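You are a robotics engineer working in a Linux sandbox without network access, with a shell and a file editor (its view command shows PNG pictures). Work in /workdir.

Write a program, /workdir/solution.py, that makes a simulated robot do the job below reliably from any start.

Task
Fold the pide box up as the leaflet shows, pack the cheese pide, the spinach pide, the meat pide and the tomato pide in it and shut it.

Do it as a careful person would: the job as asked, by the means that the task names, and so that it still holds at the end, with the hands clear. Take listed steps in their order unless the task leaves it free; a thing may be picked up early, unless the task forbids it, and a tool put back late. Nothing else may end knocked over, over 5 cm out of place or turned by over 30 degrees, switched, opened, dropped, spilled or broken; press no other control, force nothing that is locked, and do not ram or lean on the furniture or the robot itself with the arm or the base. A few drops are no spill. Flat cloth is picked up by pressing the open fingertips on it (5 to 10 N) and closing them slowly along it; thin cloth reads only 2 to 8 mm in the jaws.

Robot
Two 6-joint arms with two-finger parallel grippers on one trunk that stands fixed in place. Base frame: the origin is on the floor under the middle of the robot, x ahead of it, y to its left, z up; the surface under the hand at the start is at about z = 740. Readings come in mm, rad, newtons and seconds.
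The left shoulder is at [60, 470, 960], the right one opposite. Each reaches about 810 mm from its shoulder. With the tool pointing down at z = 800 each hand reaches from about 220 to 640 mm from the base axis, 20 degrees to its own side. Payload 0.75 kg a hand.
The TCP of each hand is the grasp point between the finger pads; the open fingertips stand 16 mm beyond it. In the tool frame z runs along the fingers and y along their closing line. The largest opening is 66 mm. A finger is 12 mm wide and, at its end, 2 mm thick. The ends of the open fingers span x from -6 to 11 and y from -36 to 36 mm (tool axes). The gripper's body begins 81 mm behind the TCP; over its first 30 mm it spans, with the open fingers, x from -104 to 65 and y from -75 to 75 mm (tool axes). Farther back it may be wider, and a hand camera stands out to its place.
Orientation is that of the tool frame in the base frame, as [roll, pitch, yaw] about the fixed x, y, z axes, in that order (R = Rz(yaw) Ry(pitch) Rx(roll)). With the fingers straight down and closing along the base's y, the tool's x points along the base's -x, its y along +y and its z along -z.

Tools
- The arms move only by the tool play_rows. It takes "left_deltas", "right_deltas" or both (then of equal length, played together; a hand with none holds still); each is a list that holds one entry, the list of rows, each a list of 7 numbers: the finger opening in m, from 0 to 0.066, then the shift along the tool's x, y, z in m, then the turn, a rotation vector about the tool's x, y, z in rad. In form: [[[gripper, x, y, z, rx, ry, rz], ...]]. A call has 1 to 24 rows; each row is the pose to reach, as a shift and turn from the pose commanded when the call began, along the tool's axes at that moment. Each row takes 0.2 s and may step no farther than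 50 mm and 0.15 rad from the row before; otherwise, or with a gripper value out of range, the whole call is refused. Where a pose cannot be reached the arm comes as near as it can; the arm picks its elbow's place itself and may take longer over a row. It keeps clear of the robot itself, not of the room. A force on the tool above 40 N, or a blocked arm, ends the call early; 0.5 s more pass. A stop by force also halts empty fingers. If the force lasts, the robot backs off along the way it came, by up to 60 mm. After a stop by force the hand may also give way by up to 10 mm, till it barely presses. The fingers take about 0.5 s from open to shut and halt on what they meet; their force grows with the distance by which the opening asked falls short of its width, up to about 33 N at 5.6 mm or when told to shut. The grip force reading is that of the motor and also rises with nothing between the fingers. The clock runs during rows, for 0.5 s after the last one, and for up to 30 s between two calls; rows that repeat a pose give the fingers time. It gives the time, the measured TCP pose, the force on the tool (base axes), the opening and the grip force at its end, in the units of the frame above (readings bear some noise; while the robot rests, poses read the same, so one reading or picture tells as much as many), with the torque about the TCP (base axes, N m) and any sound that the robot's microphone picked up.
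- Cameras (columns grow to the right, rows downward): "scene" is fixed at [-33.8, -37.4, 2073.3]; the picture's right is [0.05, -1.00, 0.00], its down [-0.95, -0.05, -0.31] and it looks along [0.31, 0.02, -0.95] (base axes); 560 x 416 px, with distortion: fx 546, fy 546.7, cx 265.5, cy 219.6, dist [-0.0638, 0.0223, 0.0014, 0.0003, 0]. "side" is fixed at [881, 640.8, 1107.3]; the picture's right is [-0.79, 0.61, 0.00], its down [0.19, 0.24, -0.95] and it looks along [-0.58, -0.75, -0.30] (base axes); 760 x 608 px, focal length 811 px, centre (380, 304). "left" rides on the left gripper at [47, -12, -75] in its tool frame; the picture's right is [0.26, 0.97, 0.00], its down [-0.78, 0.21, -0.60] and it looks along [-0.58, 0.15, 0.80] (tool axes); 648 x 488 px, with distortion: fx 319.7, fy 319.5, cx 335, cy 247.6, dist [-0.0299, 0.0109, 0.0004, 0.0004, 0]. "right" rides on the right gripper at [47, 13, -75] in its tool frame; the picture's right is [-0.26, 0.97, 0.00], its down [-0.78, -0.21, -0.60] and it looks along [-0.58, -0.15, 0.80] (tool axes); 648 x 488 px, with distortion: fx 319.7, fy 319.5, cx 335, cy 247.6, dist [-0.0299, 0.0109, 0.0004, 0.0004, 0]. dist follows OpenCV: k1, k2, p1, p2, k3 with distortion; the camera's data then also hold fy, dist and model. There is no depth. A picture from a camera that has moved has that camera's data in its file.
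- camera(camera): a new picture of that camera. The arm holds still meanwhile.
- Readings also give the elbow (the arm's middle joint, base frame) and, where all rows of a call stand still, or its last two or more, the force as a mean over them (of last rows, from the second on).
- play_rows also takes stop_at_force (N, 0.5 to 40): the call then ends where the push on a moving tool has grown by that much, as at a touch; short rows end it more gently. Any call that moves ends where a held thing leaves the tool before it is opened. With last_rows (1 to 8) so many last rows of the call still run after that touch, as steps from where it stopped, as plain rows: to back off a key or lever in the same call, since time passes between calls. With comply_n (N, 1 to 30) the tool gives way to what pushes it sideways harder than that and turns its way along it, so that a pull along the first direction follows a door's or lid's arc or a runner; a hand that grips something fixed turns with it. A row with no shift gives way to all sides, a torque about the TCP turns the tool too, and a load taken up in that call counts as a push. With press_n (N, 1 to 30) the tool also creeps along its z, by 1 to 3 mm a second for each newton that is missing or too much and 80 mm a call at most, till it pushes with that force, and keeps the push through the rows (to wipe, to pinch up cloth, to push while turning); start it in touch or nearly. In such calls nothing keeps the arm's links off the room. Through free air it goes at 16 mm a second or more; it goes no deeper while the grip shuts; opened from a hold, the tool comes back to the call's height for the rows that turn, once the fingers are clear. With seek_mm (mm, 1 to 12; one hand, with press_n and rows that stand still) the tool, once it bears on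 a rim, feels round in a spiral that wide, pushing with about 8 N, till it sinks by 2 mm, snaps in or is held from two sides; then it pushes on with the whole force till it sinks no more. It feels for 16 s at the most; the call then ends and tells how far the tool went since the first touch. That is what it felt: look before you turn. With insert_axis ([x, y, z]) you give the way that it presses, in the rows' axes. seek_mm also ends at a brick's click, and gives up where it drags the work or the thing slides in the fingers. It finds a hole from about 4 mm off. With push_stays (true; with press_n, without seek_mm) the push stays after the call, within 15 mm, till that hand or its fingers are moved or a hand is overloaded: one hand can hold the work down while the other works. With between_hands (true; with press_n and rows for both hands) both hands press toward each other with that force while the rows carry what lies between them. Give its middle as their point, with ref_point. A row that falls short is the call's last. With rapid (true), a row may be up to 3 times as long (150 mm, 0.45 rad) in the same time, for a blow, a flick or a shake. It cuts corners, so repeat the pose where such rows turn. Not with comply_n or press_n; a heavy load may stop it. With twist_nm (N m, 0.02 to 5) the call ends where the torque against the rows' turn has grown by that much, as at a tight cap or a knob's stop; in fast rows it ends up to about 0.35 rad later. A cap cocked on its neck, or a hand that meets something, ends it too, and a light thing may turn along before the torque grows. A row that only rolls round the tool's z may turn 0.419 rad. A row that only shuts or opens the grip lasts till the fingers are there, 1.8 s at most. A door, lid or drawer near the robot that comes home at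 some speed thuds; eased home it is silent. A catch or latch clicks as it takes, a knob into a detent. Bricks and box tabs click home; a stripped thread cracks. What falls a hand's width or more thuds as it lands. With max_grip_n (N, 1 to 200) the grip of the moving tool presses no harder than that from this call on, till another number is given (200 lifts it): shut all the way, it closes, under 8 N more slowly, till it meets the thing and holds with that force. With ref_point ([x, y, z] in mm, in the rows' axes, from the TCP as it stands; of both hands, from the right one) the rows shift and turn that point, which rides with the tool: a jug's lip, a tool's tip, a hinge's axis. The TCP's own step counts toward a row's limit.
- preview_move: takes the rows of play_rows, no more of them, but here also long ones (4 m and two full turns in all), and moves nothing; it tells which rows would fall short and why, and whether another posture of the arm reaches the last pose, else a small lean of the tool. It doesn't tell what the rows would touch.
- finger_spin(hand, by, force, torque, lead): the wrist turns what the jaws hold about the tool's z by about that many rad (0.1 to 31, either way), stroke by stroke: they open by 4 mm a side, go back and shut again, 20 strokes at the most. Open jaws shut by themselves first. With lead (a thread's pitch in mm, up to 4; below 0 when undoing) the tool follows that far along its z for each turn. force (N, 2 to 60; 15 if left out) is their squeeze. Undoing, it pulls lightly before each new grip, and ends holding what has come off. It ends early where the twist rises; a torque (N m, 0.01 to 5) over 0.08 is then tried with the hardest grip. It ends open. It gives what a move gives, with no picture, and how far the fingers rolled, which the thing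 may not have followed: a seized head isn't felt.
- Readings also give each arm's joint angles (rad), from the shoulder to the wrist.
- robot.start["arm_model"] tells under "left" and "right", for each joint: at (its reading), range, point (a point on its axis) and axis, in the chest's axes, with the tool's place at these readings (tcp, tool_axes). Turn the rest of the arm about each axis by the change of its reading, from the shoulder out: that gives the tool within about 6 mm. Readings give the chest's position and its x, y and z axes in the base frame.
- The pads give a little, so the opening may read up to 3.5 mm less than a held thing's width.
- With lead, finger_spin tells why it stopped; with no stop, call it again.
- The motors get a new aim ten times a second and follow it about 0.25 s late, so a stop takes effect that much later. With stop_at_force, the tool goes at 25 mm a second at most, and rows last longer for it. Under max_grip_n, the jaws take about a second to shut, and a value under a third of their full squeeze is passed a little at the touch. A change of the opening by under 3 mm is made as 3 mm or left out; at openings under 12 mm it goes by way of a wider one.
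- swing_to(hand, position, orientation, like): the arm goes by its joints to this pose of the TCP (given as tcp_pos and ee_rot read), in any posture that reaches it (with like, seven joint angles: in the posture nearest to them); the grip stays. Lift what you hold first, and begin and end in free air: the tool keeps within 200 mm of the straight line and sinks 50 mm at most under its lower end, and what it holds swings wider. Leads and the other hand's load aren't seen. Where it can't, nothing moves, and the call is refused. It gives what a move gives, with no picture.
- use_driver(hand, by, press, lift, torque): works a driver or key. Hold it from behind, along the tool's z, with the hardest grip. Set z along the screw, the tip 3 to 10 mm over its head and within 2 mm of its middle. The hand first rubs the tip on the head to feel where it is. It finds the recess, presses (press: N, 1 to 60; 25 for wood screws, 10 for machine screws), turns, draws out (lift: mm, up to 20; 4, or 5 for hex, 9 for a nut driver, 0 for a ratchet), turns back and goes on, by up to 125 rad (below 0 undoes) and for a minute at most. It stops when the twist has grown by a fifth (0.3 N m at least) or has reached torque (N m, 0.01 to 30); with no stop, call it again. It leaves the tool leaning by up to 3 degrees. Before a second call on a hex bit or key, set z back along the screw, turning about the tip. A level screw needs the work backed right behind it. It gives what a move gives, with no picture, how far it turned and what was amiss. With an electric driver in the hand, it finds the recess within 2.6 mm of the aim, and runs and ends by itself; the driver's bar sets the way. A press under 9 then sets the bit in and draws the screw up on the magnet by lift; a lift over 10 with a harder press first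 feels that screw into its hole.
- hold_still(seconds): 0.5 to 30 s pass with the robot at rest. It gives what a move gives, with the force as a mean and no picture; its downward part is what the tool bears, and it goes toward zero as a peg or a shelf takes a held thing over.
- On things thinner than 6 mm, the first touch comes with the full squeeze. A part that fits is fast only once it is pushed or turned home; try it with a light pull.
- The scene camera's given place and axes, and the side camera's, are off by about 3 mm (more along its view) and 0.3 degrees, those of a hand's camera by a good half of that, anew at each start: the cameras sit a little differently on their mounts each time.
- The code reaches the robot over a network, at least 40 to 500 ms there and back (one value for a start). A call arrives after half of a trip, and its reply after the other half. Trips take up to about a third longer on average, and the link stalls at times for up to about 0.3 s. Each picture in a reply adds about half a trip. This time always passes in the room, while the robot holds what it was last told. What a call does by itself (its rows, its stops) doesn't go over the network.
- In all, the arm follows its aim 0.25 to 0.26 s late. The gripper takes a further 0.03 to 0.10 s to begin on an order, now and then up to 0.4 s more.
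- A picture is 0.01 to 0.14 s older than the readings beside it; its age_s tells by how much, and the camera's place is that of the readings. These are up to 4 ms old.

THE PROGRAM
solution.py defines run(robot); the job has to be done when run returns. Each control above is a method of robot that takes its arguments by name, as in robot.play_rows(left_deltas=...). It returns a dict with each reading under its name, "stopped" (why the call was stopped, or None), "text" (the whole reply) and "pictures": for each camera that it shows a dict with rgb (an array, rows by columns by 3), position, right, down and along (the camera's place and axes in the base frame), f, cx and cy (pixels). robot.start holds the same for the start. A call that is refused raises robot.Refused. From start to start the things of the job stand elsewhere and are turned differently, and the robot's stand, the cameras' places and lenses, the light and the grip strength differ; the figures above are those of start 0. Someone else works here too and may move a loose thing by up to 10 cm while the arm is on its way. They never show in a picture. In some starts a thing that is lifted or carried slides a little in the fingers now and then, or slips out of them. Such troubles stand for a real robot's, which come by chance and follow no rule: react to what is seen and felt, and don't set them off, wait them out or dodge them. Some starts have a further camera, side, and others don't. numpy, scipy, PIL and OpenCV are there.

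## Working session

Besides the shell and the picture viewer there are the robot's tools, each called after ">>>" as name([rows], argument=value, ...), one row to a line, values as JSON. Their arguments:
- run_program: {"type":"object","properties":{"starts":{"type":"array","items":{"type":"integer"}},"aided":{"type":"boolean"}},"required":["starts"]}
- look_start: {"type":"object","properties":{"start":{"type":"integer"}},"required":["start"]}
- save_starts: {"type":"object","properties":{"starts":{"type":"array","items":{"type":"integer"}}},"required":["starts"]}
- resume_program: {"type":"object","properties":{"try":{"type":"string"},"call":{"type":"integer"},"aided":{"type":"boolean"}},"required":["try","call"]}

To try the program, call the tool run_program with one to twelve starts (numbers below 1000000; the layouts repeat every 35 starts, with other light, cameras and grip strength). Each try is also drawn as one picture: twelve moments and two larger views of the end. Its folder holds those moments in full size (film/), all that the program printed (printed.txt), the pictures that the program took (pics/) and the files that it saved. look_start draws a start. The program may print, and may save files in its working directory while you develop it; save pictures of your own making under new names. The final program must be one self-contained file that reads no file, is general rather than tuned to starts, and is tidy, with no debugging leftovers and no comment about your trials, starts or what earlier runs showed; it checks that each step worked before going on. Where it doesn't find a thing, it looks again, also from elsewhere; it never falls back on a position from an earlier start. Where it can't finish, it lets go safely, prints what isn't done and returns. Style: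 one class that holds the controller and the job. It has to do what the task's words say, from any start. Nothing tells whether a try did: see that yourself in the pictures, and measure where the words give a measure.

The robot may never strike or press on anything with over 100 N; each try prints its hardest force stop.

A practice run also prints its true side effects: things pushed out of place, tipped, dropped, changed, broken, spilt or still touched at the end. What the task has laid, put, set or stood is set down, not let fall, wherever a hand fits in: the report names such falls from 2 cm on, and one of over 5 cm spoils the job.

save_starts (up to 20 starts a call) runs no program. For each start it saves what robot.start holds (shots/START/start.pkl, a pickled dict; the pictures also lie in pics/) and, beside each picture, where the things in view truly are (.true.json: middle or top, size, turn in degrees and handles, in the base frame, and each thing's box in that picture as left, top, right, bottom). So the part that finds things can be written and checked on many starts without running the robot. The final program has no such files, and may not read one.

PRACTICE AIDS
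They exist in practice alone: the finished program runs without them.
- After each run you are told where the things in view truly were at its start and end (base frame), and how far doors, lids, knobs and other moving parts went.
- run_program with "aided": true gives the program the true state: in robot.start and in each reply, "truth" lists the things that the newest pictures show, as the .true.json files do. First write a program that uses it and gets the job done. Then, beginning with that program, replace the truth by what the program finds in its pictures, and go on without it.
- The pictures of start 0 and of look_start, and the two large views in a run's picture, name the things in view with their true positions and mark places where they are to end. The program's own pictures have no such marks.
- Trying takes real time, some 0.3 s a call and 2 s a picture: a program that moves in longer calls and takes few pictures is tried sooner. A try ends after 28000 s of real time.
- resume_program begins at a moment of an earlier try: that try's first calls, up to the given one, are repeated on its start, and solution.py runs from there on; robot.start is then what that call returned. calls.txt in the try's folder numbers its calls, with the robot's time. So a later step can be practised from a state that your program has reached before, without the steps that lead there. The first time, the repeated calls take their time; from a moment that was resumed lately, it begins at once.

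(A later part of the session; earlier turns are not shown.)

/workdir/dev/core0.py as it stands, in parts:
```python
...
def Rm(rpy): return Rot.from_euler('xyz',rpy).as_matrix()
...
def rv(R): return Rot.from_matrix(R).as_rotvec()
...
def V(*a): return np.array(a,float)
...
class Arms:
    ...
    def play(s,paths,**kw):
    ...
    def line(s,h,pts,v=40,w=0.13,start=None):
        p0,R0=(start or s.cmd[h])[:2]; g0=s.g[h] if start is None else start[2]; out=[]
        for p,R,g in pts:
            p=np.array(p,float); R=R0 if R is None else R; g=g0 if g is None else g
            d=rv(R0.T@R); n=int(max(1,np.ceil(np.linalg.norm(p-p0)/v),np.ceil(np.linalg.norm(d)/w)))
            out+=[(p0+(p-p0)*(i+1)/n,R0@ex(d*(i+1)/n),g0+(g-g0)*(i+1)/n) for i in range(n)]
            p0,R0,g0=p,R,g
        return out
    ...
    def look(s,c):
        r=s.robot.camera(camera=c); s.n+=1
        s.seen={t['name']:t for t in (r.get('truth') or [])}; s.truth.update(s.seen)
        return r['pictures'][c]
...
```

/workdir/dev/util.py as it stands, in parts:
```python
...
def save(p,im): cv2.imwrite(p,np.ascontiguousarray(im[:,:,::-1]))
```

>>> run_program(starts=[26], aided=true)

```text
start 26: the program ran to its end; ended at 112 s after 86 calls; force stops 2, the hardest at 46 N; side effects: none; picture: runs/004_start26/film.png
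truly, at the start (base frame, mm): pide box middle [335.0, 33.0, 741.0], turned 6.0 degrees; cheese pide middle [584.0, 247.0, 763.0], turned -88.0 degrees; pide box inside top [335.0, 35.0, 743.0], turned 6.0 degrees; spinach pide middle [583.0, 93.0, 762.0], turned -93.0 degrees; meat pide middle [581.0, -61.0, 762.0], turned -89.0 degrees; tomato pide middle [579.0, -215.0, 763.0], turned -94.0 degrees; pide box wall top middle [348.0, -105.0, 741.0], turned to -0.0 degrees (shut 90.0, open 0.0); pide box front wall middle [346.0, -77.0, 741.0], turned to -0.0 degrees (shut 90.0, open 0.0); pide box inner wall middle [351.0, -131.0, 741.0], turned to -0.0 degrees (shut 90.0, open 0.0); pide box right lid wing middle [439.0, 264.0, 741.0], turned to 0.0 degrees (shut 90.0, open 0.0); pide box lid middle [314.0, 248.0, 741.0], turned to 0.0 degrees (shut 90.0, open 0.0); pide box right back ear middle [459.0, 156.0, 741.0], turned to 0.0 degrees (shut 90.0, open 0.0); pide box back wall middle [324.0, 143.0, 741.0], turned to -0.0 degrees (shut 90.0, open 0.0); pide box left front ear middle [211.0, -92.0, 741.0], turned to -0.0 degrees (shut 90.0, open 0.0); pide box right front ear middle [481.0, -66.0, 741.0], turned to -0.0 degrees (shut 90.0, open 0.0); pide box lid flap middle [304.0, 349.0, 741.0], turned to 0.0 degrees (shut 90.0, open 0.0)
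truly, at the end (base frame, mm): pide box middle [335.0, 33.0, 741.0], turned 6.0 degrees; cheese pide middle [584.0, 247.0, 763.0], turned -88.0 degrees; pide box inside top [335.0, 35.0, 743.0], turned 6.0 degrees; spinach pide middle [583.0, 93.0, 762.0], turned -93.0 degrees; meat pide middle [581.0, -61.0, 762.0], turned -89.0 degrees; tomato pide middle [579.0, -215.0, 763.0], turned -94.0 degrees; pide box front wall middle [346.0, -77.0, 741.0], turned to -0.0 degrees (shut 90.0, open 0.0); pide box wall top middle [348.0, -105.0, 741.0], turned to -0.0 degrees (shut 90.0, open 0.0); pide box inner wall middle [351.0, -131.0, 741.0], turned to -0.0 degrees (shut 90.0, open 0.0); pide box right front ear middle [481.0, -66.0, 741.0], turned to -0.0 degrees (shut 90.0, open 0.0); pide box back wall middle [324.0, 143.0, 741.0], turned to -0.0 degrees (shut 90.0, open 0.0); pide box right back ear middle [459.0, 156.0, 741.0], turned to 0.0 degrees (shut 90.0, open 0.0); pide box right side middle [470.0, 46.0, 741.0], turned to 0.0 degrees (shut 90.0, open 0.0); pide box left front ear middle [211.0, -92.0, 741.0], turned to -0.0 degrees (shut 90.0, open 0.0); pide box lid middle [314.0, 248.0, 741.0], turned to 0.0 degrees (shut 90.0, open 0.0); pide box right lid wing middle [439.0, 264.0, 741.0], turned to 0.0 degrees (shut 90.0, open 0.0)
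truly, parts that move: pide box wall top turns from 90 (shut) to 0 (open) degrees: -0 at the start, -0 to -0 on the way, -0 at the end; pide box front wall turns from 90 (shut) to 0 (open) degrees: -0 at the start, -0 to -0 on the way, -0 at the end; pide box inner wall turns from 90 (shut) to 0 (open) degrees: -0 at the start, -0 to -0 on the way, -0 at the end; pide box right lid wing turns from 90 (shut) to 0 (open) degrees: 0 at the start, 0 to 0 on the way, 0 at the end; pide box lid turns from 90 (shut) to 0 (open) degrees: 0 at the start, 0 to 0 on the way, 0 at the end; pide box right back ear turns from 90 (shut) to 0 (open) degrees: 0 at the start, 0 to 0 on the way, 0 at the end; pide box back wall turns from 90 (shut) to 0 (open) degrees: -0 at the start, -0 to -0 on the way, -0 at the end; pide box left front ear turns from 90 (shut) to 0 (open) degrees: -0 at the start, -0 to -0 on the way, -0 at the end
right_wrist_force: [1.4, 0.3, 1.6]
right_torque: [-0.05, 0.09, 0.04]
right_finger_gap: 0.0
right_grasp_force: 0.0
right_joint angles: [0.525, 0.398, 0.0, 2.187, 0.017, 0.506, 0.51]
right_elbow: [208.1, -383.8, 1213.9]
right joints allow a turn about the tool's z of: [2.443, -3.491]
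chest position: [0.1, -0.1, 960.0]
chest axes: [[1.0, 0.0, 0.0], [0.0, 1.0, 0.0], [0.0, 0.0, 1.0]]
stops so far: 2, the hardest at 46 N
[71] t=94.7  right cmd [ 350. -300.  748.] meas [ 353.3 -298.2  759.7] d [ 3.3  1.8 11.7] rot [ 0.5 -0.8 -0.2] F [1.4 0.3 1.6] T [-0.05, 0.09, 0.04] gap 0.0 gf 0.0
[72] t=96.0  right cmd [ 350. -300.  778.] meas [ 347.7 -301.3  777.5] d [-2.3 -1.3 -0.5] rot [-0.3  0.6 -0.1] F [ 2.3  1.6 -3.3] T [0.02, -0.07, 0.02] gap 0.0 gf 0.1
time_s: 97.0
left_tcp_pos: [350.7, 249.8, 996.7]
left_ee_rot: [3.133, -0.007, 3.137]
left_wrist_force: [-0.5, -0.2, 0.2]
left_torque: [-0.01, 0.02, 0.03]
left_finger_gap: 66.0
left_grasp_force: 0.1
left_joint angles: [0.649, 0.045, 0.0, 1.73, -0.002, 1.379, 0.644]
left_elbow: [118.0, 426.1, 1257.1]
right_tcp_pos: [341.2, -305.6, 786.1]
right_ee_rot: [-3.121, -0.038, 3.14]
right_wrist_force: [-1.0, -0.2, -3.4]
right_torque: [0.04, -0.07, -0.05]
right_finger_gap: 0.0
right_grasp_force: 0.0
right_joint angles: [0.527, 0.328, 0.0, 2.164, 0.003, 0.691, 0.525]
right_elbow: [192.0, -393.0, 1225.0]
chest position: [0.1, -0.1, 960.0]
chest axes: [[1.0, 0.0, 0.0], [0.0, 1.0, 0.0], [0.0, 0.0, 1.0]]
stops so far: 2, the hardest at 46 N
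[72] t=97.0  right cmd [ 350. -300.  800.] meas [ 341.2 -305.6  786.1] d [ -8.8  -5.6 -13.9] rot [-1.2  2.2 -0.1] F [-1.  -0.2 -3.4] T [0.04, -0.07, -0.05] gap 0.0 gf 0.0
[73] t=98.5  right cmd [ 350. -300.  800.] meas [ 341.7 -305.4  786.7] d [ -8.3  -5.4 -13.3] rot [-1.1  2.1 -0.1] F [-0.8 -0.2 -2.2] T [0.04, -0.04, 0.01] gap 0.0 gf 0.1
[76] t=104.8  left cmd [380. 130. 930.] meas [377.3 132.1 927.4] d [-2.7  2.1 -2.6] rot [ 0.7  0.5 -0.1] F [-4.8  2.5 -1.1] T [-0.06, -0.07, 0.03] gap 66.0 gf 0.1
[76] t=104.8  right cmd [380. -60. 900.] meas [377.4 -63.  895.2] d [-2.6 -3.  -4.8] rot [-0.8  0.6  0.2] F [-3.6 -6.3 -1.1] T [0.08, -0.06, 0.01] gap 66.0 gf 0.1
[79] t=108.7  right cmd [380. -60. 900.] meas [377.7 -62.3 893.7] d [-2.3 -2.3 -6.3] rot [-0.7  0.6 -0.5] F [-2.5 -1.3  0.8] T [-0.04, 0.06, 0.0] gap 66.0 gf 0.2
[82] t=111.1  right cmd [380. -60. 900.] meas [378.1 -61.9 893.5] d [-1.9 -1.9 -6.5] rot [-0.6  0.5 -0. ] F [-2.3 -2.6  0.3] T [0.08, -0.01, 0.03] gap 0.0 gf 25.5
real 120.75711584091187
```

```bash
cd /workdir/runs/004_start26; grep -v "^left\|^right\|^chest" printed.txt | cut -c1-200 | sed 's/right cmd//; s/T \[.*gap/gap/' | head -85
```

```text
[2] t=3.1   [ 350. -300.  900.] meas [ 352.2 -296.   896.1] d [ 2.2  4.  -3.9] rot [-0.2  0.9 -0.2] F [ 4.3  2.6 -0.7] gap 0.0 gf 22.8
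[3] t=5.2   [ 350. -300.  775.] meas [ 355.1 -294.7  781.3] d [5.1 5.3 6.3] rot [ 0.9 -0.8 -0.2] F [1.5 0.9 1.6] gap 0.0 gf 23.1
[4] t=6.5   [ 350. -300.  770.] meas [ 354.4 -295.3  775.8] d [4.4 4.7 5.8] rot [ 0.9 -0.8 -0.2] F [0.5 0.2 1.6] gap 0.0 gf 22.9
[5] t=7.8   [ 350. -300.  766.] meas [ 353.7 -295.   770.7] d [3.7 5.  4.7] rot [ 0.9 -0.8 -0.2] F [1.1 0.8 2.1] gap 0.0 gf 22.6
[6] t=9.1   [ 350. -300.  762.] meas [ 353.2 -295.   767.6] d [3.2 5.  5.6] rot [ 0.8 -0.7 -0.1] F [1.5 0.4 2.9] gap 0.0 gf 22.4
[7] t=10.4   [ 350. -300.  760.] meas [ 352.9 -295.2  765.9] d [2.9 4.8 5.9] rot [ 0.8 -0.7 -0.1] F [ 0.2 -0.4  1.7] gap 0.0 gf 22.5
[8] t=11.7   [ 350. -300.  758.] meas [ 352.9 -295.2  763.6] d [2.9 4.8 5.6] rot [ 0.8 -0.6 -0.2] F [0.6 0.7 1.8] gap 0.0 gf 22.4
[9] t=13.0   [ 350. -300.  756.] meas [ 352.8 -295.4  761.1] d [2.8 4.6 5.1] rot [ 0.8 -0.7 -0.2] F [0.  0.2 2.1] gap 0.0 gf 22.4
[10] t=14.3   [ 350. -300.  754.] meas [ 352.4 -295.9  759.1] d [2.4 4.1 5.1] rot [ 0.7 -0.5 -0.2] F [-0.1 -0.6  2.7] gap 0.0 gf 23.1
[11] t=15.6   [ 350. -300.  752.] meas [ 352.1 -295.9  756.9] d [2.1 4.1 4.9] rot [ 0.7 -0.5 -0.2] F [-1.   0.4  1.5] gap 0.0 gf 22.1
[12] t=16.9   [ 350. -300.  750.] meas [ 352.3 -295.9  756.4] d [2.3 4.1 6.4] rot [ 0.7 -0.5 -0.2] F [-2.6 -1.4  8.3] gap 0.0 gf 22.5
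[13] t=18.2   [ 350. -300.  748.] meas [ 352.5 -295.9  756.2] d [2.5 4.1 8.2] rot [ 0.8 -0.5 -0.2] F [-5.1 -3.2 15.2] gap 0.0 gf 22.9
[14] t=19.5   [ 350. -300.  745.] meas [ 352.6 -295.9  756.2] d [ 2.6  4.1 11.2] rot [ 0.8 -0.6 -0.1] F [-8.6 -5.7 25.2] gap 0.0 gf 22.6
[15] t=20.8   [ 350. -300.  742.] meas [ 352.7 -295.9  756.1] d [ 2.7  4.1 14.1] rot [ 0.8 -0.6 -0.1] F [-11.4  -8.   34.8] gap 0.0 gf 22.6
   !! stopped in row 3 (right hand): the force on the tool passed its limit at 46 N (the readings are from after the stop); the commanded pose is now the measured one []
[16] t=21.9   [ 352.8 -293.7  756.3] meas [ 352.8 -293.7  756.3] d [0. 0. 0.] rot [0. 0. 0.] F [2.  1.7 1.6] gap 0.0 gf 0.1
   !! stopped in row 3 (right hand): the force on the tool passed its limit at 45 N (the readings are from after the stop); the commanded pose is now the measured one []
[17] t=23.7   [ 353.8 -294.7  756.4] meas [ 353.8 -294.7  756.4] d [0. 0. 0.] rot [0. 0. 0.] F [ 1.1 -0.3  4.7] gap 0.0 gf 0.2
[18] t=25.0   [ 350. -300.  746.] meas [ 352.9 -295.9  756.3] d [ 2.9  4.1 10.3] rot [ 0.4 -0.8  0.1] F [-1.2  2.1 15.5] gap 0.0 gf 0.0
[19] t=26.3   [ 350. -300.  750.] meas [ 352.8 -296.   756.3] d [2.8 4.  6.3] rot [ 0.4 -0.8  0.1] F [1.3 4.8 9.2] gap 0.0 gf 0.0
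[20] t=27.6   [ 350. -300.  754.] meas [ 351.8 -298.   756.4] d [1.8 2.  2.4] rot [ 0.2 -0.4 -0.1] F [4.  2.7 0.8] gap 0.0 gf 0.0
[21] t=28.9   [ 350. -300.  758.] meas [ 349.1 -300.6  756.4] d [-0.9 -0.6 -1.6] rot [-0.3  0.5 -0. ] F [ 2.7  1.4 -3.5] gap 0.0 gf 0.0
[22] t=30.2   [ 350. -300.  762.] meas [ 348.6 -300.8  760.1] d [-1.4 -0.8 -1.9] rot [-0.3  0.6 -0. ] F [ 3.9  2.5 -4. ] gap 0.0 gf 0.1
[23] t=31.5   [ 350. -300.  766.] meas [ 348.  -301.3  764.6] d [-2.  -1.3 -1.4] rot [-0.3  0.7 -0. ] F [ 2.   1.9 -2.9] gap 0.0 gf 0.1
[24] t=32.8   [ 350. -300.  770.] meas [ 347.7 -301.7  768. ] d [-2.3 -1.7 -2. ] rot [-0.4  0.7 -0. ] F [ 3.4  1.8 -2.7] gap 0.0 gf 0.2
[25] t=33.7   [ 350. -300.  800.] meas [ 344.8 -303.2  795.6] d [-5.2 -3.2 -4.4] rot [-0.5  1.1 -0. ] F [ 0.2 -0.2 -3.2] gap 0.0 gf 0.1
[26] t=35.0   [ 351. -300.  800.] meas [ 344.9 -303.   796.6] d [-6.1 -3.  -3.4] rot [-0.6  1.3 -0. ] F [-1.5 -1.4 -2.9] gap 0.0 gf 0.1
[27] t=36.2   [ 352. -300.  800.] meas [ 345.3 -303.   797. ] d [-6.7 -3.  -3. ] rot [-0.6  1.2 -0. ] F [-1.  -0.7 -2.7] gap 0.0 gf 0.1
[28] t=37.5   [ 353. -300.  800.] meas [ 347. -303.  798.] d [-6. -3. -2.] rot [-0.5  1.  -0.1] F [-1.7 -0.4 -2.6] gap 0.0 gf 0.0
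[29] t=38.8   [ 354. -300.  800.] meas [ 348.1 -303.   798.3] d [-5.9 -3.  -1.7] rot [-0.4  0.9 -0.1] F [-2.1 -0.9 -2.7] gap 0.0 gf 0.0
[30] t=40.1   [ 356. -300.  800.] meas [ 350.4 -302.9  799.8] d [-5.6 -2.9 -0.2] rot [-0.3  0.7 -0.1] F [-2.3 -1.8 -0.5] gap 0.0 gf 0.0
[31] t=41.4   [ 358. -300.  800.] meas [ 352.9 -302.3  801. ] d [-5.1 -2.3  1. ] rot [-0.2  0.5 -0.1] F [-3.4 -0.8 -1.3] gap 0.0 gf 0.1
[32] t=42.7   [ 362. -300.  800.] meas [ 357.3 -301.1  803.2] d [-4.7 -1.1  3.2] rot [-0.   0.1 -0.1] F [-3.1 -1.6 -0.2] gap 0.0 gf 0.1
[33] t=44.0   [ 370. -300.  800.] meas [ 366.2 -301.3  805.8] d [-3.8 -1.3  5.8] rot [ 0.2 -0.3  0. ] F [-4.4 -1.4  0.9] gap 0.0 gf 0.1
[34] t=45.3   [ 368. -300.  800.] meas [ 366.5 -301.2  805.8] d [-1.5 -1.2  5.8] rot [ 0.2 -0.3  0. ] F [-1.8 -1.2  1.3] gap 0.0 gf 0.1
[35] t=46.6   [ 366. -300.  800.] meas [ 366.4 -301.1  805.7] d [ 0.4 -1.1  5.7] rot [ 0.2 -0.3  0. ] F [-0.1 -0.6  1.2] gap 0.0 gf 0.0
[36] t=47.9   [ 364. -300.  800.] meas [ 365.6 -300.5  805.4] d [ 1.6 -0.5  5.4] rot [ 0.2 -0.3  0. ] F [2.  0.4 1. ] gap 0.0 gf 0.1
[37] t=49.2   [ 362. -300.  800.] meas [ 363.  -300.7  804.1] d [ 1.  -0.7  4.1] rot [0.1 0.  0. ] F [3.3 1.3 0.2] gap 0.0 gf 0.0
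[38] t=50.5   [ 360. -300.  800.] meas [ 361.  -301.5  803.1] d [ 1.  -1.5  3.1] rot [-0.1  0.2 -0. ] F [3.7 0.6 0. ] gap 0.0 gf 0.1
[39] t=51.8   [ 356. -300.  800.] meas [ 355.3 -301.7  800.4] d [-0.7 -1.7  0.4] rot [-0.2  0.6 -0.1] F [ 4.1  3.  -1.8] gap 0.0 gf 0.0
[40] t=53.1   [ 350. -300.  800.] meas [ 348.3 -301.9  797.8] d [-1.7 -1.9 -2.2] rot [-0.4  0.9 -0.1] F [ 4.   2.  -1.6] gap 0.0 gf 0.0
[41] t=54.4   [ 350. -299.  800.] meas [ 348.1 -301.7  798.2] d [-1.9 -2.7 -1.8] rot [-0.4  0.9 -0.1] F [ 3.6  1.5 -2.9] gap 0.0 gf 0.1
[42] t=55.7   [ 350. -298.  800.] meas [ 347.2 -300.8  798.6] d [-2.8 -2.8 -1.4] rot [-0.4  0.9 -0.1] F [ 2.4  0.7 -1.5] gap 0.0 gf 0.0
[43] t=57.0   [ 350. -297.  800.] meas [ 346.9 -300.4  798.7] d [-3.1 -3.4 -1.3] rot [-0.4  0.9 -0.1] F [ 1.5  1.1 -2.7] gap 0.0 gf 0.0
[44] t=58.3   [ 350. -296.  800.] meas [ 346.  -299.5  798.8] d [-4.  -3.5 -1.2] rot [-0.4  0.9 -0.1] F [ 0.9  0.  -3.1] gap 0.0 gf 0.0
[45] t=59.6   [ 350. -294.  800.] meas [ 345.3 -297.8  799.1] d [-4.7 -3.8 -0.9] rot [-0.4  0.9 -0.1] F [-0.5 -0.1 -2.5] gap 0.0 gf 0.0
[46] t=60.9   [ 350. -292.  800.] meas [ 344.8 -295.9  799.5] d [-5.2 -3.9 -0.5] rot [-0.4  0.9 -0.2] F [-1.3 -1.1 -1.7] gap 0.0 gf 0.0
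[47] t=62.2   [ 350. -288.  800.] meas [ 345.9 -292.4  801.4] d [-4.1 -4.4  1.4] rot [-0.3  0.6 -0.1] F [-1.8 -1.5 -1.2] gap 0.0 gf 0.1
[48] t=63.5   [ 350. -280.  800.] meas [ 347.3 -283.4  804.4] d [-2.7 -3.4  4.4] rot [ 0.1  0.1 -0.2] F [-3.  -1.5 -0.1] gap 0.0 gf 0.1
[49] t=64.7   [ 350. -282.  800.] meas [ 347.6 -283.3  804.6] d [-2.4 -1.3  4.6] rot [ 0.1  0.1 -0.2] F [-2.  -2.2 -0.8] gap 0.0 gf 0.0
[50] t=66.0   [ 350. -284.  800.] meas [ 348.7 -284.5  804.7] d [-1.3 -0.5  4.7] rot [ 0.1  0.  -0.2] F [-0.3  0.4  1. ] gap 0.0 gf 0.0
[51] t=67.3   [ 350. -286.  800.] meas [ 349.5 -286.2  804.7] d [-0.5 -0.2  4.7] rot [-0.   0.  -0.1] F [1.1 0.1 0. ] gap 0.0 gf 0.1
[52] t=68.6   [ 350. -288.  800.] meas [ 350.2 -288.1  804.3] d [ 0.2 -0.1  4.3] rot [ 0.1  0.  -0.1] F [1.5 1.9 0.1] gap 0.0 gf 0.1
[53] t=69.9   [ 350. -290.  800.] meas [ 349.1 -290.   803.5] d [-0.9  0.   3.5] rot [-0.1  0.2 -0.1] F [2.8 2.4 0. ] gap 0.0 gf 0.1
[54] t=71.2   [ 350. -294.  800.] meas [ 348.5 -295.   801.7] d [-1.5 -1.   1.7] rot [-0.3  0.5 -0.1] F [ 3.   2.3 -1.6] gap 0.0 gf 0.2
[55] t=72.5   [ 350. -300.  800.] meas [ 347.6 -300.7  799.8] d [-2.4 -0.7 -0.2] rot [-0.5  0.8 -0. ] F [ 4.   2.2 -2.3] gap 0.0 gf 0.2
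[56] t=73.8   [ 350. -300.  801.] meas [ 347.4 -300.9  799.8] d [-2.6 -0.9 -1.2] rot [-0.5  0.8 -0. ] F [ 3.4  2.5 -1.9] gap 0.0 gf 0.1
[57] t=75.1   [ 350. -300.  802.] meas [ 347.3 -301.   800. ] d [-2.7 -1.  -2. ] rot [-0.5  0.8 -0. ] F [ 2.2  0.9 -3.6] gap 0.0 gf 0.1
[58] t=76.4   [ 350. -300.  803.] meas [ 347.1 -301.1  801.1] d [-2.9 -1.1 -1.9] rot [-0.4  0.8 -0. ] F [ 2.4  1.1 -2.5] gap 0.0 gf 0.0
[59] t=77.7   [ 350. -300.  804.] meas [ 346.8 -301.2  802.3] d [-3.2 -1.2 -1.7] rot [-0.5  0.8 -0. ] F [ 2.4  0.7 -2.8] gap 0.0 gf 0.0
[60] t=79.0   [ 350. -300.  806.] meas [ 346.7 -301.7  804. ] d [-3.3 -1.7 -2. ] rot [-0.5  0.8 -0. ] F [ 1.3  1.7 -3.1] gap 0.0 gf 0.1
[61] t=80.3   [ 350. -300.  808.] meas [ 346.  -302.1  805.8] d [-4.  -2.1 -2.2] rot [-0.5  1.  -0. ] F [ 1.9  0.9 -3.1] gap 0.0 gf 0.1
[62] t=81.6   [ 350. -300.  812.] meas [ 345.3 -302.7  809.8] d [-4.7 -2.7 -2.2] rot [-0.6  1.1 -0. ] F [ 1.   1.8 -2.9] gap 0.0 gf 0.0
[63] t=82.9   [ 350. -300.  820.] meas [ 344.2 -303.7  815.8] d [-5.8 -3.7 -4.2] rot [-0.7  1.3 -0. ] F [-0.5  0.4 -2.8] gap 0.0 gf 0.1
[64] t=84.2   [ 350. -300.  818.] meas [ 344.6 -303.5  816.2] d [-5.4 -3.5 -1.8] rot [-0.6  1.2 -0. ] F [ 0.2  0.5 -0.7] gap 0.0 gf 0.1
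[65] t=85.5   [ 350. -300.  816.] meas [ 345.6 -302.6  816.5] d [-4.4 -2.6  0.5] rot [-0.5  0.9 -0. ] F [ 0.7  0.8 -1.3] gap 0.0 gf 0.1
[66] t=86.8   [ 350. -300.  814.] meas [ 347.5 -301.6  816.7] d [-2.5 -1.6  2.7] rot [-0.2  0.4 -0.1] F [ 0.8  0.1 -0.3] gap 0.0 gf 0.1
[67] t=88.0   [ 350. -300.  812.] meas [ 348.2 -301.2  817. ] d [-1.8 -1.2  5. ] rot [-0.   0.1 -0.1] F [0.7 0.7 0.4] gap 0.0 gf 0.1
[68] t=89.3   [ 350. -300.  810.] meas [ 349.2 -300.5  816.9] d [-0.8 -0.5  6.9] rot [ 0.2 -0.2 -0.1] F [0.4 0.7 1.4] gap 0.0 gf 0.1
[69] t=90.6   [ 350. -300.  806.] meas [ 350.7 -299.8  815.3] d [0.7 0.2 9.3] rot [ 0.4 -0.6 -0.1] F [-0.1  0.2  1.7] gap 0.0 gf 0.0
[70] t=91.9   [ 350. -300.  800.] meas [ 351.6 -299.1  811.4] d [ 1.6  0.9 11.4] rot [ 0.4 -0.7 -0.1] F [-0.9  0.5  1.7] gap 0.0 gf 0.0
real 95.59579658508301
time_s: 94.7
stops so far: 2, the hardest at 46 N
[71] t=94.7   [ 350. -300.  748.] meas [ 353.3 -298.2  759.7] d [ 3.3  1.8 11.7] rot [ 0.5 -0.8 -0.2] F [1.4 0.3 1.6] gap 0.0 gf 0.0
[72] t=96.0   [ 350. -300.  778.] meas [ 347.7 -301.3  777.5] d [-2.3 -1.3 -0.5] rot [-0.3  0.6 -0.1] F [ 2.3  1.6 -3.3] gap 0.0 gf 0.1
time_s: 97.0
stops so far: 2, the hardest at 46 N
[72] t=97.0   [ 350. -300.  800.] meas [ 341.2 -305.6  786.1] d [ -8.8  -5.6 -13.9] rot [-1.2  2.2 -0.1] F [-1.  -0.2 -3.4] gap 0.0 gf 0.0
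[73] t=98.5   [ 350. -300.  800.] meas [ 341.7 -305.4  786.7] d [ -8.3  -5.4 -13.3] rot [-1.1  2.1 -0.1] F [-0.8 -0.2 -2.2] gap 0.0 gf 0.1
[76] t=104.8  left cmd [380. 130. 930.] meas [377.3 132.1 927.4] d [-2.7  2.1 -2.6] rot [ 0.7  0.5 -0.1] F [-4.8  2.5 -1.1] gap 66.0 gf 0.1
[76] t=104.8   [380. -60. 900.] meas [377.4 -63.  895.2] d [-2.6 -3.  -4.8] rot [-0.8  0.6  0.2] F [-3.6 -6.3 -1.1] gap 66.0 gf 0.1
[79] t=108.7   [380. -60. 900.] meas [377.7 -62.3 893.7] d [-2.3 -2.3 -6.3] rot [-0.7  0.6 -0.5] F [-2.5 -1.3  0.8] gap 66.0 gf 0.2
[82] t=111.1   [380. -60. 900.] meas [378.1 -61.9 893.5] d [-1.9 -1.9 -6.5] rot [-0.6  0.5 -0. ] F [-2.3 -2.6  0.3] gap 0.0 gf 25.5
real 120.75711584091187
```

```bash
cd /workdir/dev; cat > kin.py <<'E'
import numpy as np
from core0 import *
def rz(a): c,s=np.cos(a),np.sin(a); return np.array([[c,-s,0],[s,c,0],[0,0,1]])
def ry(a): c,s=np.cos(a),np.sin(a); return np.array([[c,0,s],[0,1,0],[-s,0,c]])
SH={'left':V(60,470,960),'right':V(60,-470,960)}
L1=np.hypot(300,59.55); A1=np.arctan2(59.55,300); L2=300.; L3=199.7
SG={'left':V(-1,1,1,-1,1,-1),'right':V(1,1,1,1,1,1)}
def frames(h,q):
    q=np.array(q)*SG[h]
    R1=rz(q[0]); R2=R1@ry(q[1]); e=SH[h]+R2@V(59.55,0,300); R3=R2@ry(q[2]); w=e+R3@V(0,0,L2)
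    R4=R3@rz(q[3]); R5=R4@ry(q[4]); R6=R5@rz(q[5]); p=w+R6@V(0,0,L3)
    ax=np.array([[0,0,1],R1[:,1],R1[:,1],R3[:,2],R4[:,1],R6[:,2]])*SG[h][:,None]
    return p,R6,ax,np.array([SH[h],SH[h],e,w,w,w])
def fk(h,q): return frames(h,q)[:2]
def jac(h,q):
    p,R,ax,pt=frames(h,q); return np.vstack([np.cross(ax,p-pt).T,ax.T])
def ik(h,p,R,near=None):
    w=p-R[:,2]*L3-SH[h]; q1=np.arctan2(w[1],w[0]); r=np.hypot(w[0],w[1]); d=np.hypot(r,w[2])
    c=(d*d-L1*L1-L2*L2)/(2*L1*L2)
    if abs(c)>1: return None
    b=np.arccos(c); q2=np.arctan2(r,w[2])-np.arctan2(L2*np.sin(b),L1+L2*np.cos(b))-A1; q3=b+A1
    M=(rz(q1)@ry(q2+q3)).T@R
    q5=np.arccos(np.clip(M[2,2],-1,1)); q4=np.arctan2(M[1,2],M[0,2]); q6=np.arctan2(M[2,1],-M[2,0])
    wrap=lambda a:(a+np.pi)%(2*np.pi)-np.pi
    S=[V(q1,q2,q3,q4,q5,q6)*SG[h],V(q1,q2,q3,wrap(q4+np.pi),-q5,wrap(q6+np.pi))*SG[h]]
    if near is None: return S[0]
    return min(S,key=lambda s:np.abs(s-near).sum())
def q6(r,h): return np.array(r[h+'_joint angles'])[[0,1,3,4,5,6]]
E
python3 - <<'E'
from kin import *
L=pickle.load(open('../runs/004_start26/log.pkl','rb'))
for h in H:
    r=L[-1][1]; p,R=fk(h,q6(r,h)); print(p,r[h+'_tcp_pos'],np.degrees(rv(R.T@Rm(r[h+'_ee_rot']))))
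h='right'; 
for i,(c,r) in enumerate(L):
    q=q6(r,h); qc=ik(h,*c[h],near=q); J=jac(h,q); tau=J.T@np.r_[np.array(r[h+'_wrist_force'])/1000,r[h+'_torque']]
    if i<15 or 23<i<41 or i>53: print(i+1,(qc*1000).round(0).astype(int),((q-qc)*1000).round(0).astype(int),tau.round(1))
E
cd ../runs/004_start26/pics; ls *.png; python3 - <<'E'
from PIL import Image
import glob
f=sorted(glob.glob('*left.png'))[1:]
M=Image.new('RGB',(648*3,488))
for i,n in enumerate(f): M.paste(Image.open(n).rotate(180),(648*i,0))
M.save('/tmp/v.png')
E
```

```text
[379.4 131.  927.8] [379.4, 130.9, 927.9] [ 0.  -0.1 -0. ]
[378.  -61.8 893.4] [378.1, -61.9, 893.5] [ 0.  -0.1 -0. ]
1 [ 924  371 1201   -1 1583  924] [-1  1  0  1  2 -1] [-0.5  0.1  0.5 -0.2  0.3  0. ]
2 [ 530   68 2049    0 1026  530] [  4  26 -21   7   7   2] [ 0.  -0.  -1.6  0.  -1.  -0. ]
3 [ 530  364 2160    0  618  530] [  2 -13 -11  10   5  -5] [ 0.  -0.8 -1.  -0.  -0.2 -0. ]
4 [ 530  378 2161    0  603  530] [  2 -11  -9  12   1  -5] [-0.  -0.6 -0.4 -0.  -0.  -0. ]
5 [ 530  390 2161    0  591  530] [  2 -11  -7  12  -1  -5] [ 0.1 -0.9 -0.9 -0.  -0.2 -0.1]
6 [ 530  402 2161    0  579  530] [  4 -13  -7  12   2  -5] [-0.1 -1.2 -1.1 -0.1 -0.2  0. ]
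7 [ 530  408 2161    0  573  530] [  4 -15  -7  12   5  -5] [-0.1 -0.4 -0.1 -0.1  0.2 -0. ]
8 [ 530  413 2161    0  567  530] [  4 -13  -6  12   4  -5] [ 0.1 -0.7 -0.6  0.  -0.1  0. ]
9 [ 530  419 2161    0  561  530] [  4 -12  -6  12   1  -5] [ 0.1 -0.7 -0.3 -0.   0.  -0. ]
10 [ 530  425 2161    0  555  530] [  4 -11  -6  12   4  -5] [-0.1 -0.7 -0.2 -0.1  0.2 -0. ]
11 [ 530  432 2161    0  549  530] [  4 -13  -6  12   4  -5] [ 0.3 -0.3  0.1  0.1  0.2  0. ]
12 [ 530  438 2161    0  543  530] [  2 -17  -6  12   9  -6] [ 0.1 -2.   0.2 -0.   0.8 -0.1]
13 [ 530  444 2160    0  538  530] [  2 -23  -5  12  14  -6] [-0.1 -3.7  0.5  0.   1.4  0. ]
14 [ 530  453 2160    0  529  530] [  2 -32  -5  14  21  -6] [-0.1 -6.   1.  -0.   2.5 -0. ]
15 [ 530  462 2159    0  520  530] [  2 -41  -4  14  28  -8] [-0.4 -8.5  1.1 -0.   3.2  0. ]
25 [ 525  278 2179   14  649  513] [-1  8 10  2  5 -5] [-0.1  1.   0.5 -0.  -0.1 -0. ]
26 [ 524  280 2176   14  651  511] [ 0  4  9  2 12 -3] [-0.2  1.2  1.3 -0.1  0.3  0. ]
27 [ 522  282 2173   14  652  509] [ 2  2 10  2 11 -1] [-0.1  1.   0.9  0.   0.1  0. ]
28 [ 521  284 2169   14  654  508] [-1 -1 13  2  9  0] [0.2 1.1 1.2 0.1 0.3 0. ]
29 [ 519  286 2166   14  655  506] [ 1 -3 12  2  8  0] [ 0.1  1.2  1.4 -0.   0.4 -0. ]
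30 [ 516  290 2159   14  658  503] [ 1 -7 14  2  9  0] [-0.2  0.5  1.2 -0.   0.4  0. ]
31 [ 513  294 2152   14  661  500] [  2 -11  14   2   7   1] [ 0.3  0.9  1.6  0.1  0.6 -0. ]
32 [ 508  302 2138   14  667  494] [  3 -19  16   2   5   3] [ 0.   0.5  1.4  0.   0.6 -0. ]
33 [ 496  318 2110   15  679  483] [  1 -27  18   1   3   0] [ 0.4  0.3  1.6  0.1  0.8 -0.1]
34 [ 499  314 2117   15  676  486] [ -2 -23  11   1   6  -3] [-0.1 -0.1  0.6 -0.   0.4 -0. ]
35 [ 502  310 2124   15  673  489] [ -3 -19   4   1   9  -6] [-0.1 -0.3 -0.  -0.1  0.1 -0. ]
36 [ 505  306 2131   15  670  492] [ -4 -15  -2   1  12  -7] [-0.2 -0.6 -1.  -0.1 -0.4 -0. ]
37 [ 508  302 2138   14  667  494] [ -4 -11  -3   2  14  -5] [-0.1 -0.6 -1.5 -0.1 -0.7 -0. ]
38 [ 510  298 2145   14  664  497] [-6 -7 -5  2 17 -8] [-0.4 -0.5 -1.4 -0.2 -0.6 -0. ]
39 [ 516  290 2159   14  658  503] [-3  1 -4  2 14 -6] [ 0.2 -0.1 -1.7  0.1 -0.9  0. ]
40 [ 525  278 2179   14  649  513] [-3  8 -3  3 14 -5] [-0.1 -0.1 -1.5 -0.  -0.8  0. ]
41 [ 528  279 2178   14  650  515] [-4  5 -2  2 13 -7] [-0.2  0.3 -1.1 -0.  -0.8  0. ]
55 [ 525  278 2179   14  649  513] [ 2  3 -3  0 19  0] [-0.1  0.1 -1.4 -0.  -0.8  0. ]
56 [ 525  275 2179   14  652  513] [ 2  4 -3  0 15  0] [ 0.2  0.1 -1.4  0.1 -0.7 -0. ]
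57 [ 525  273 2179   14  656  513] [ 2  6 -1  0 11  0] [-0.1  0.8 -0.4 -0.1 -0.5 -0. ]
58 [ 525  270 2178   14  659  513] [ 2  4  0  0 11  0] [-0.1  0.3 -0.7 -0.  -0.6 -0. ]
59 [ 525  267 2177   13  662  513] [ 2  5  1  1 12  0] [-0.2  0.4 -0.6 -0.1 -0.6 -0. ]
60 [ 525  262 2176   13  669  513] [ 2  3  2  1 10  0] [ 0.3  0.6 -0.3  0.1 -0.5  0. ]
61 [ 525  256 2175   13  675  513] [ 0  4  3  1 13  0] [-0.1  0.6 -0.4 -0.  -0.5 -0. ]
62 [ 525  246 2173   13  688  513] [ 0  2  5  1 14  0] [ 0.3  0.6 -0.3  0.1 -0.4 -0. ]
63 [ 525  225 2168   13  715  514] [ 0  5 10  1  9 -3] [ 0.2  0.9  0.6  0.1 -0.1 -0. ]
64 [ 525  230 2169   13  708  514] [-1 -1  7  1 16 -3] [ 0.1  0.2  0.   0.1 -0.   0. ]
65 [ 525  235 2170   13  701  514] [-1 -6  6  1 18 -3] [ 0.1  0.4 -0.   0.  -0.1  0. ]
66 [ 525  240 2172   13  695  514] [ -1 -11   4   1  15  -3] [-0.1  0.1 -0.2 -0.1 -0.1 -0. ]
67 [ 525  246 2173   13  688  513] [ -1 -17   3   1  15  -2] [ 0.1 -0.2 -0.4  0.  -0.1 -0. ]
68 [ 525  251 2174   13  682  513] [ -1 -22   2   1  14  -2] [ 0.1 -0.4 -0.4  0.1 -0.  -0. ]
69 [ 525  262 2176   13  669  513] [ -1 -28   2   1  15  -2] [ 0.1 -0.5 -0.2  0.   0.1 -0. ]
70 [ 525  278 2179   14  649  513] [ -1 -32  -1   0  21  -2] [ 0.3 -0.4 -0.1  0.1  0.2 -0. ]
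71 [ 525  432 2188   18  487  508] [  0 -34  -1  -1  19   2] [-0.1 -0.7 -0.8 -0.1 -0.2 -0. ]
72 [ 525  341 2187   15  579  511] [ 0  1  0  2 11 -1] [ 0.1  0.5 -0.7 -0.  -0.6 -0. ]
73 [ 530  294 2152    0  696  530] [-3 34 10  3 -3 -5] [ 0.1  0.8  0.7  0.   0.1 -0. ]
74 [ 750  241 1805    0 1095  750] [-1 37 17  2 -6 -6] [-0.3  0.9  0.7 -0.2  0.  -0. ]
75 [ 908  641 1148    0 1352  908] [ 0 -4 25  2 -3 -6] [ 0.4  0.3  1.6  0.1  1.2 -0. ]
76 [ 908  641 1148    0 1352  908] [ 0  3 11  0  4 -6] [-0.5  0.9  2.1 -0.2  1.3 -0. ]
77 [ 908  641 1148    0 1352 -663] [1 7 9 0 1 9] [ 0.6 -0.2  0.5  0.3  0.6 -0. ]
78 [ 908  641 1148    0 1352 -663] [ 1  8  9  0 -1  2] [ 0.1  0.   0.8  0.1  0.6 -0. ]
000_left.png
000_right.png
000_scene.png
000_side.png
098_left.png
099_side.png
102_left.png
103_side.png
105_left.png
106_side.png
```

View /tmp/v.png

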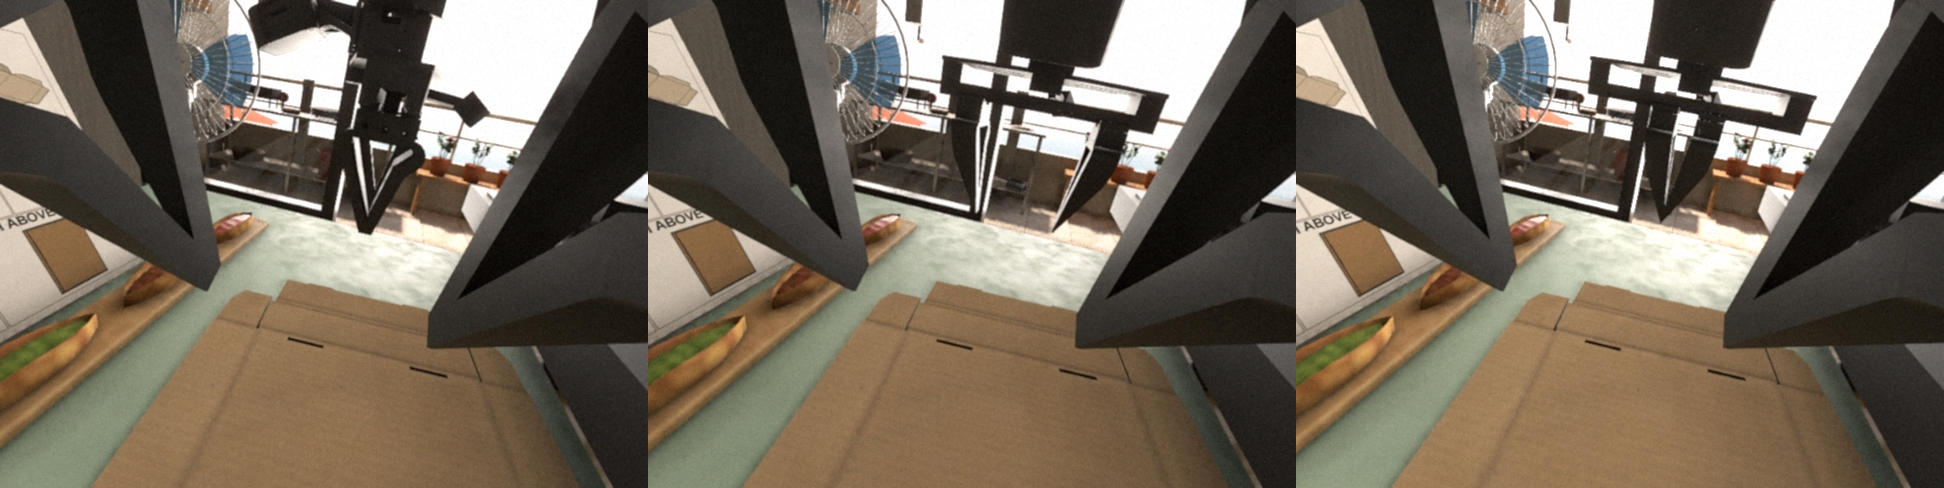

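```bash
cd /workdir; cat > solution.py <<'E'
import sys; sys.path.insert(0,'/workdir/dev')
from kin import *
def run(robot):
    a=Arms(robot); rng=np.random.default_rng(int(abs(robot.start['left_tcp_pos'][0]*10)))
    qc={h:q6(a.r,h) for h in H}
    for k in range(12):
        P={}
        for h,sg in (('left',1),('right',-1)):
            while True:
                p=V(rng.uniform(280,480),sg*rng.uniform(130,260),rng.uniform(830,900))
                R=Rx(-sg*rng.uniform(-5,35))@Ry(rng.uniform(-20,25))@Rz(-sg*rng.uniform(0,90))@DOWN
                q=ik(h,p,R)
                if q is not None and q[2]>0.6 and q[4]>0.35 and abs(q[3])<1.5 and abs(q[5])<2.7: break
            P[h]=a.line(h,[(p,R,66)])
        a.play(P)
        a.look('left' if k%2 else 'right')
        for j in range(4):
            P={}
            for h in H:
                q=ik(h,*a.cmd[h])+rng.normal(0,0.03,6)
                P[h]=a.line(h,[(*fk(h,q),66)],v=10)
            a.play(P)
        a.look('left' if k%2 else 'right')
    pickle.dump(a.log,open('log.pkl','wb'))
E
```

```text
(no output)
```

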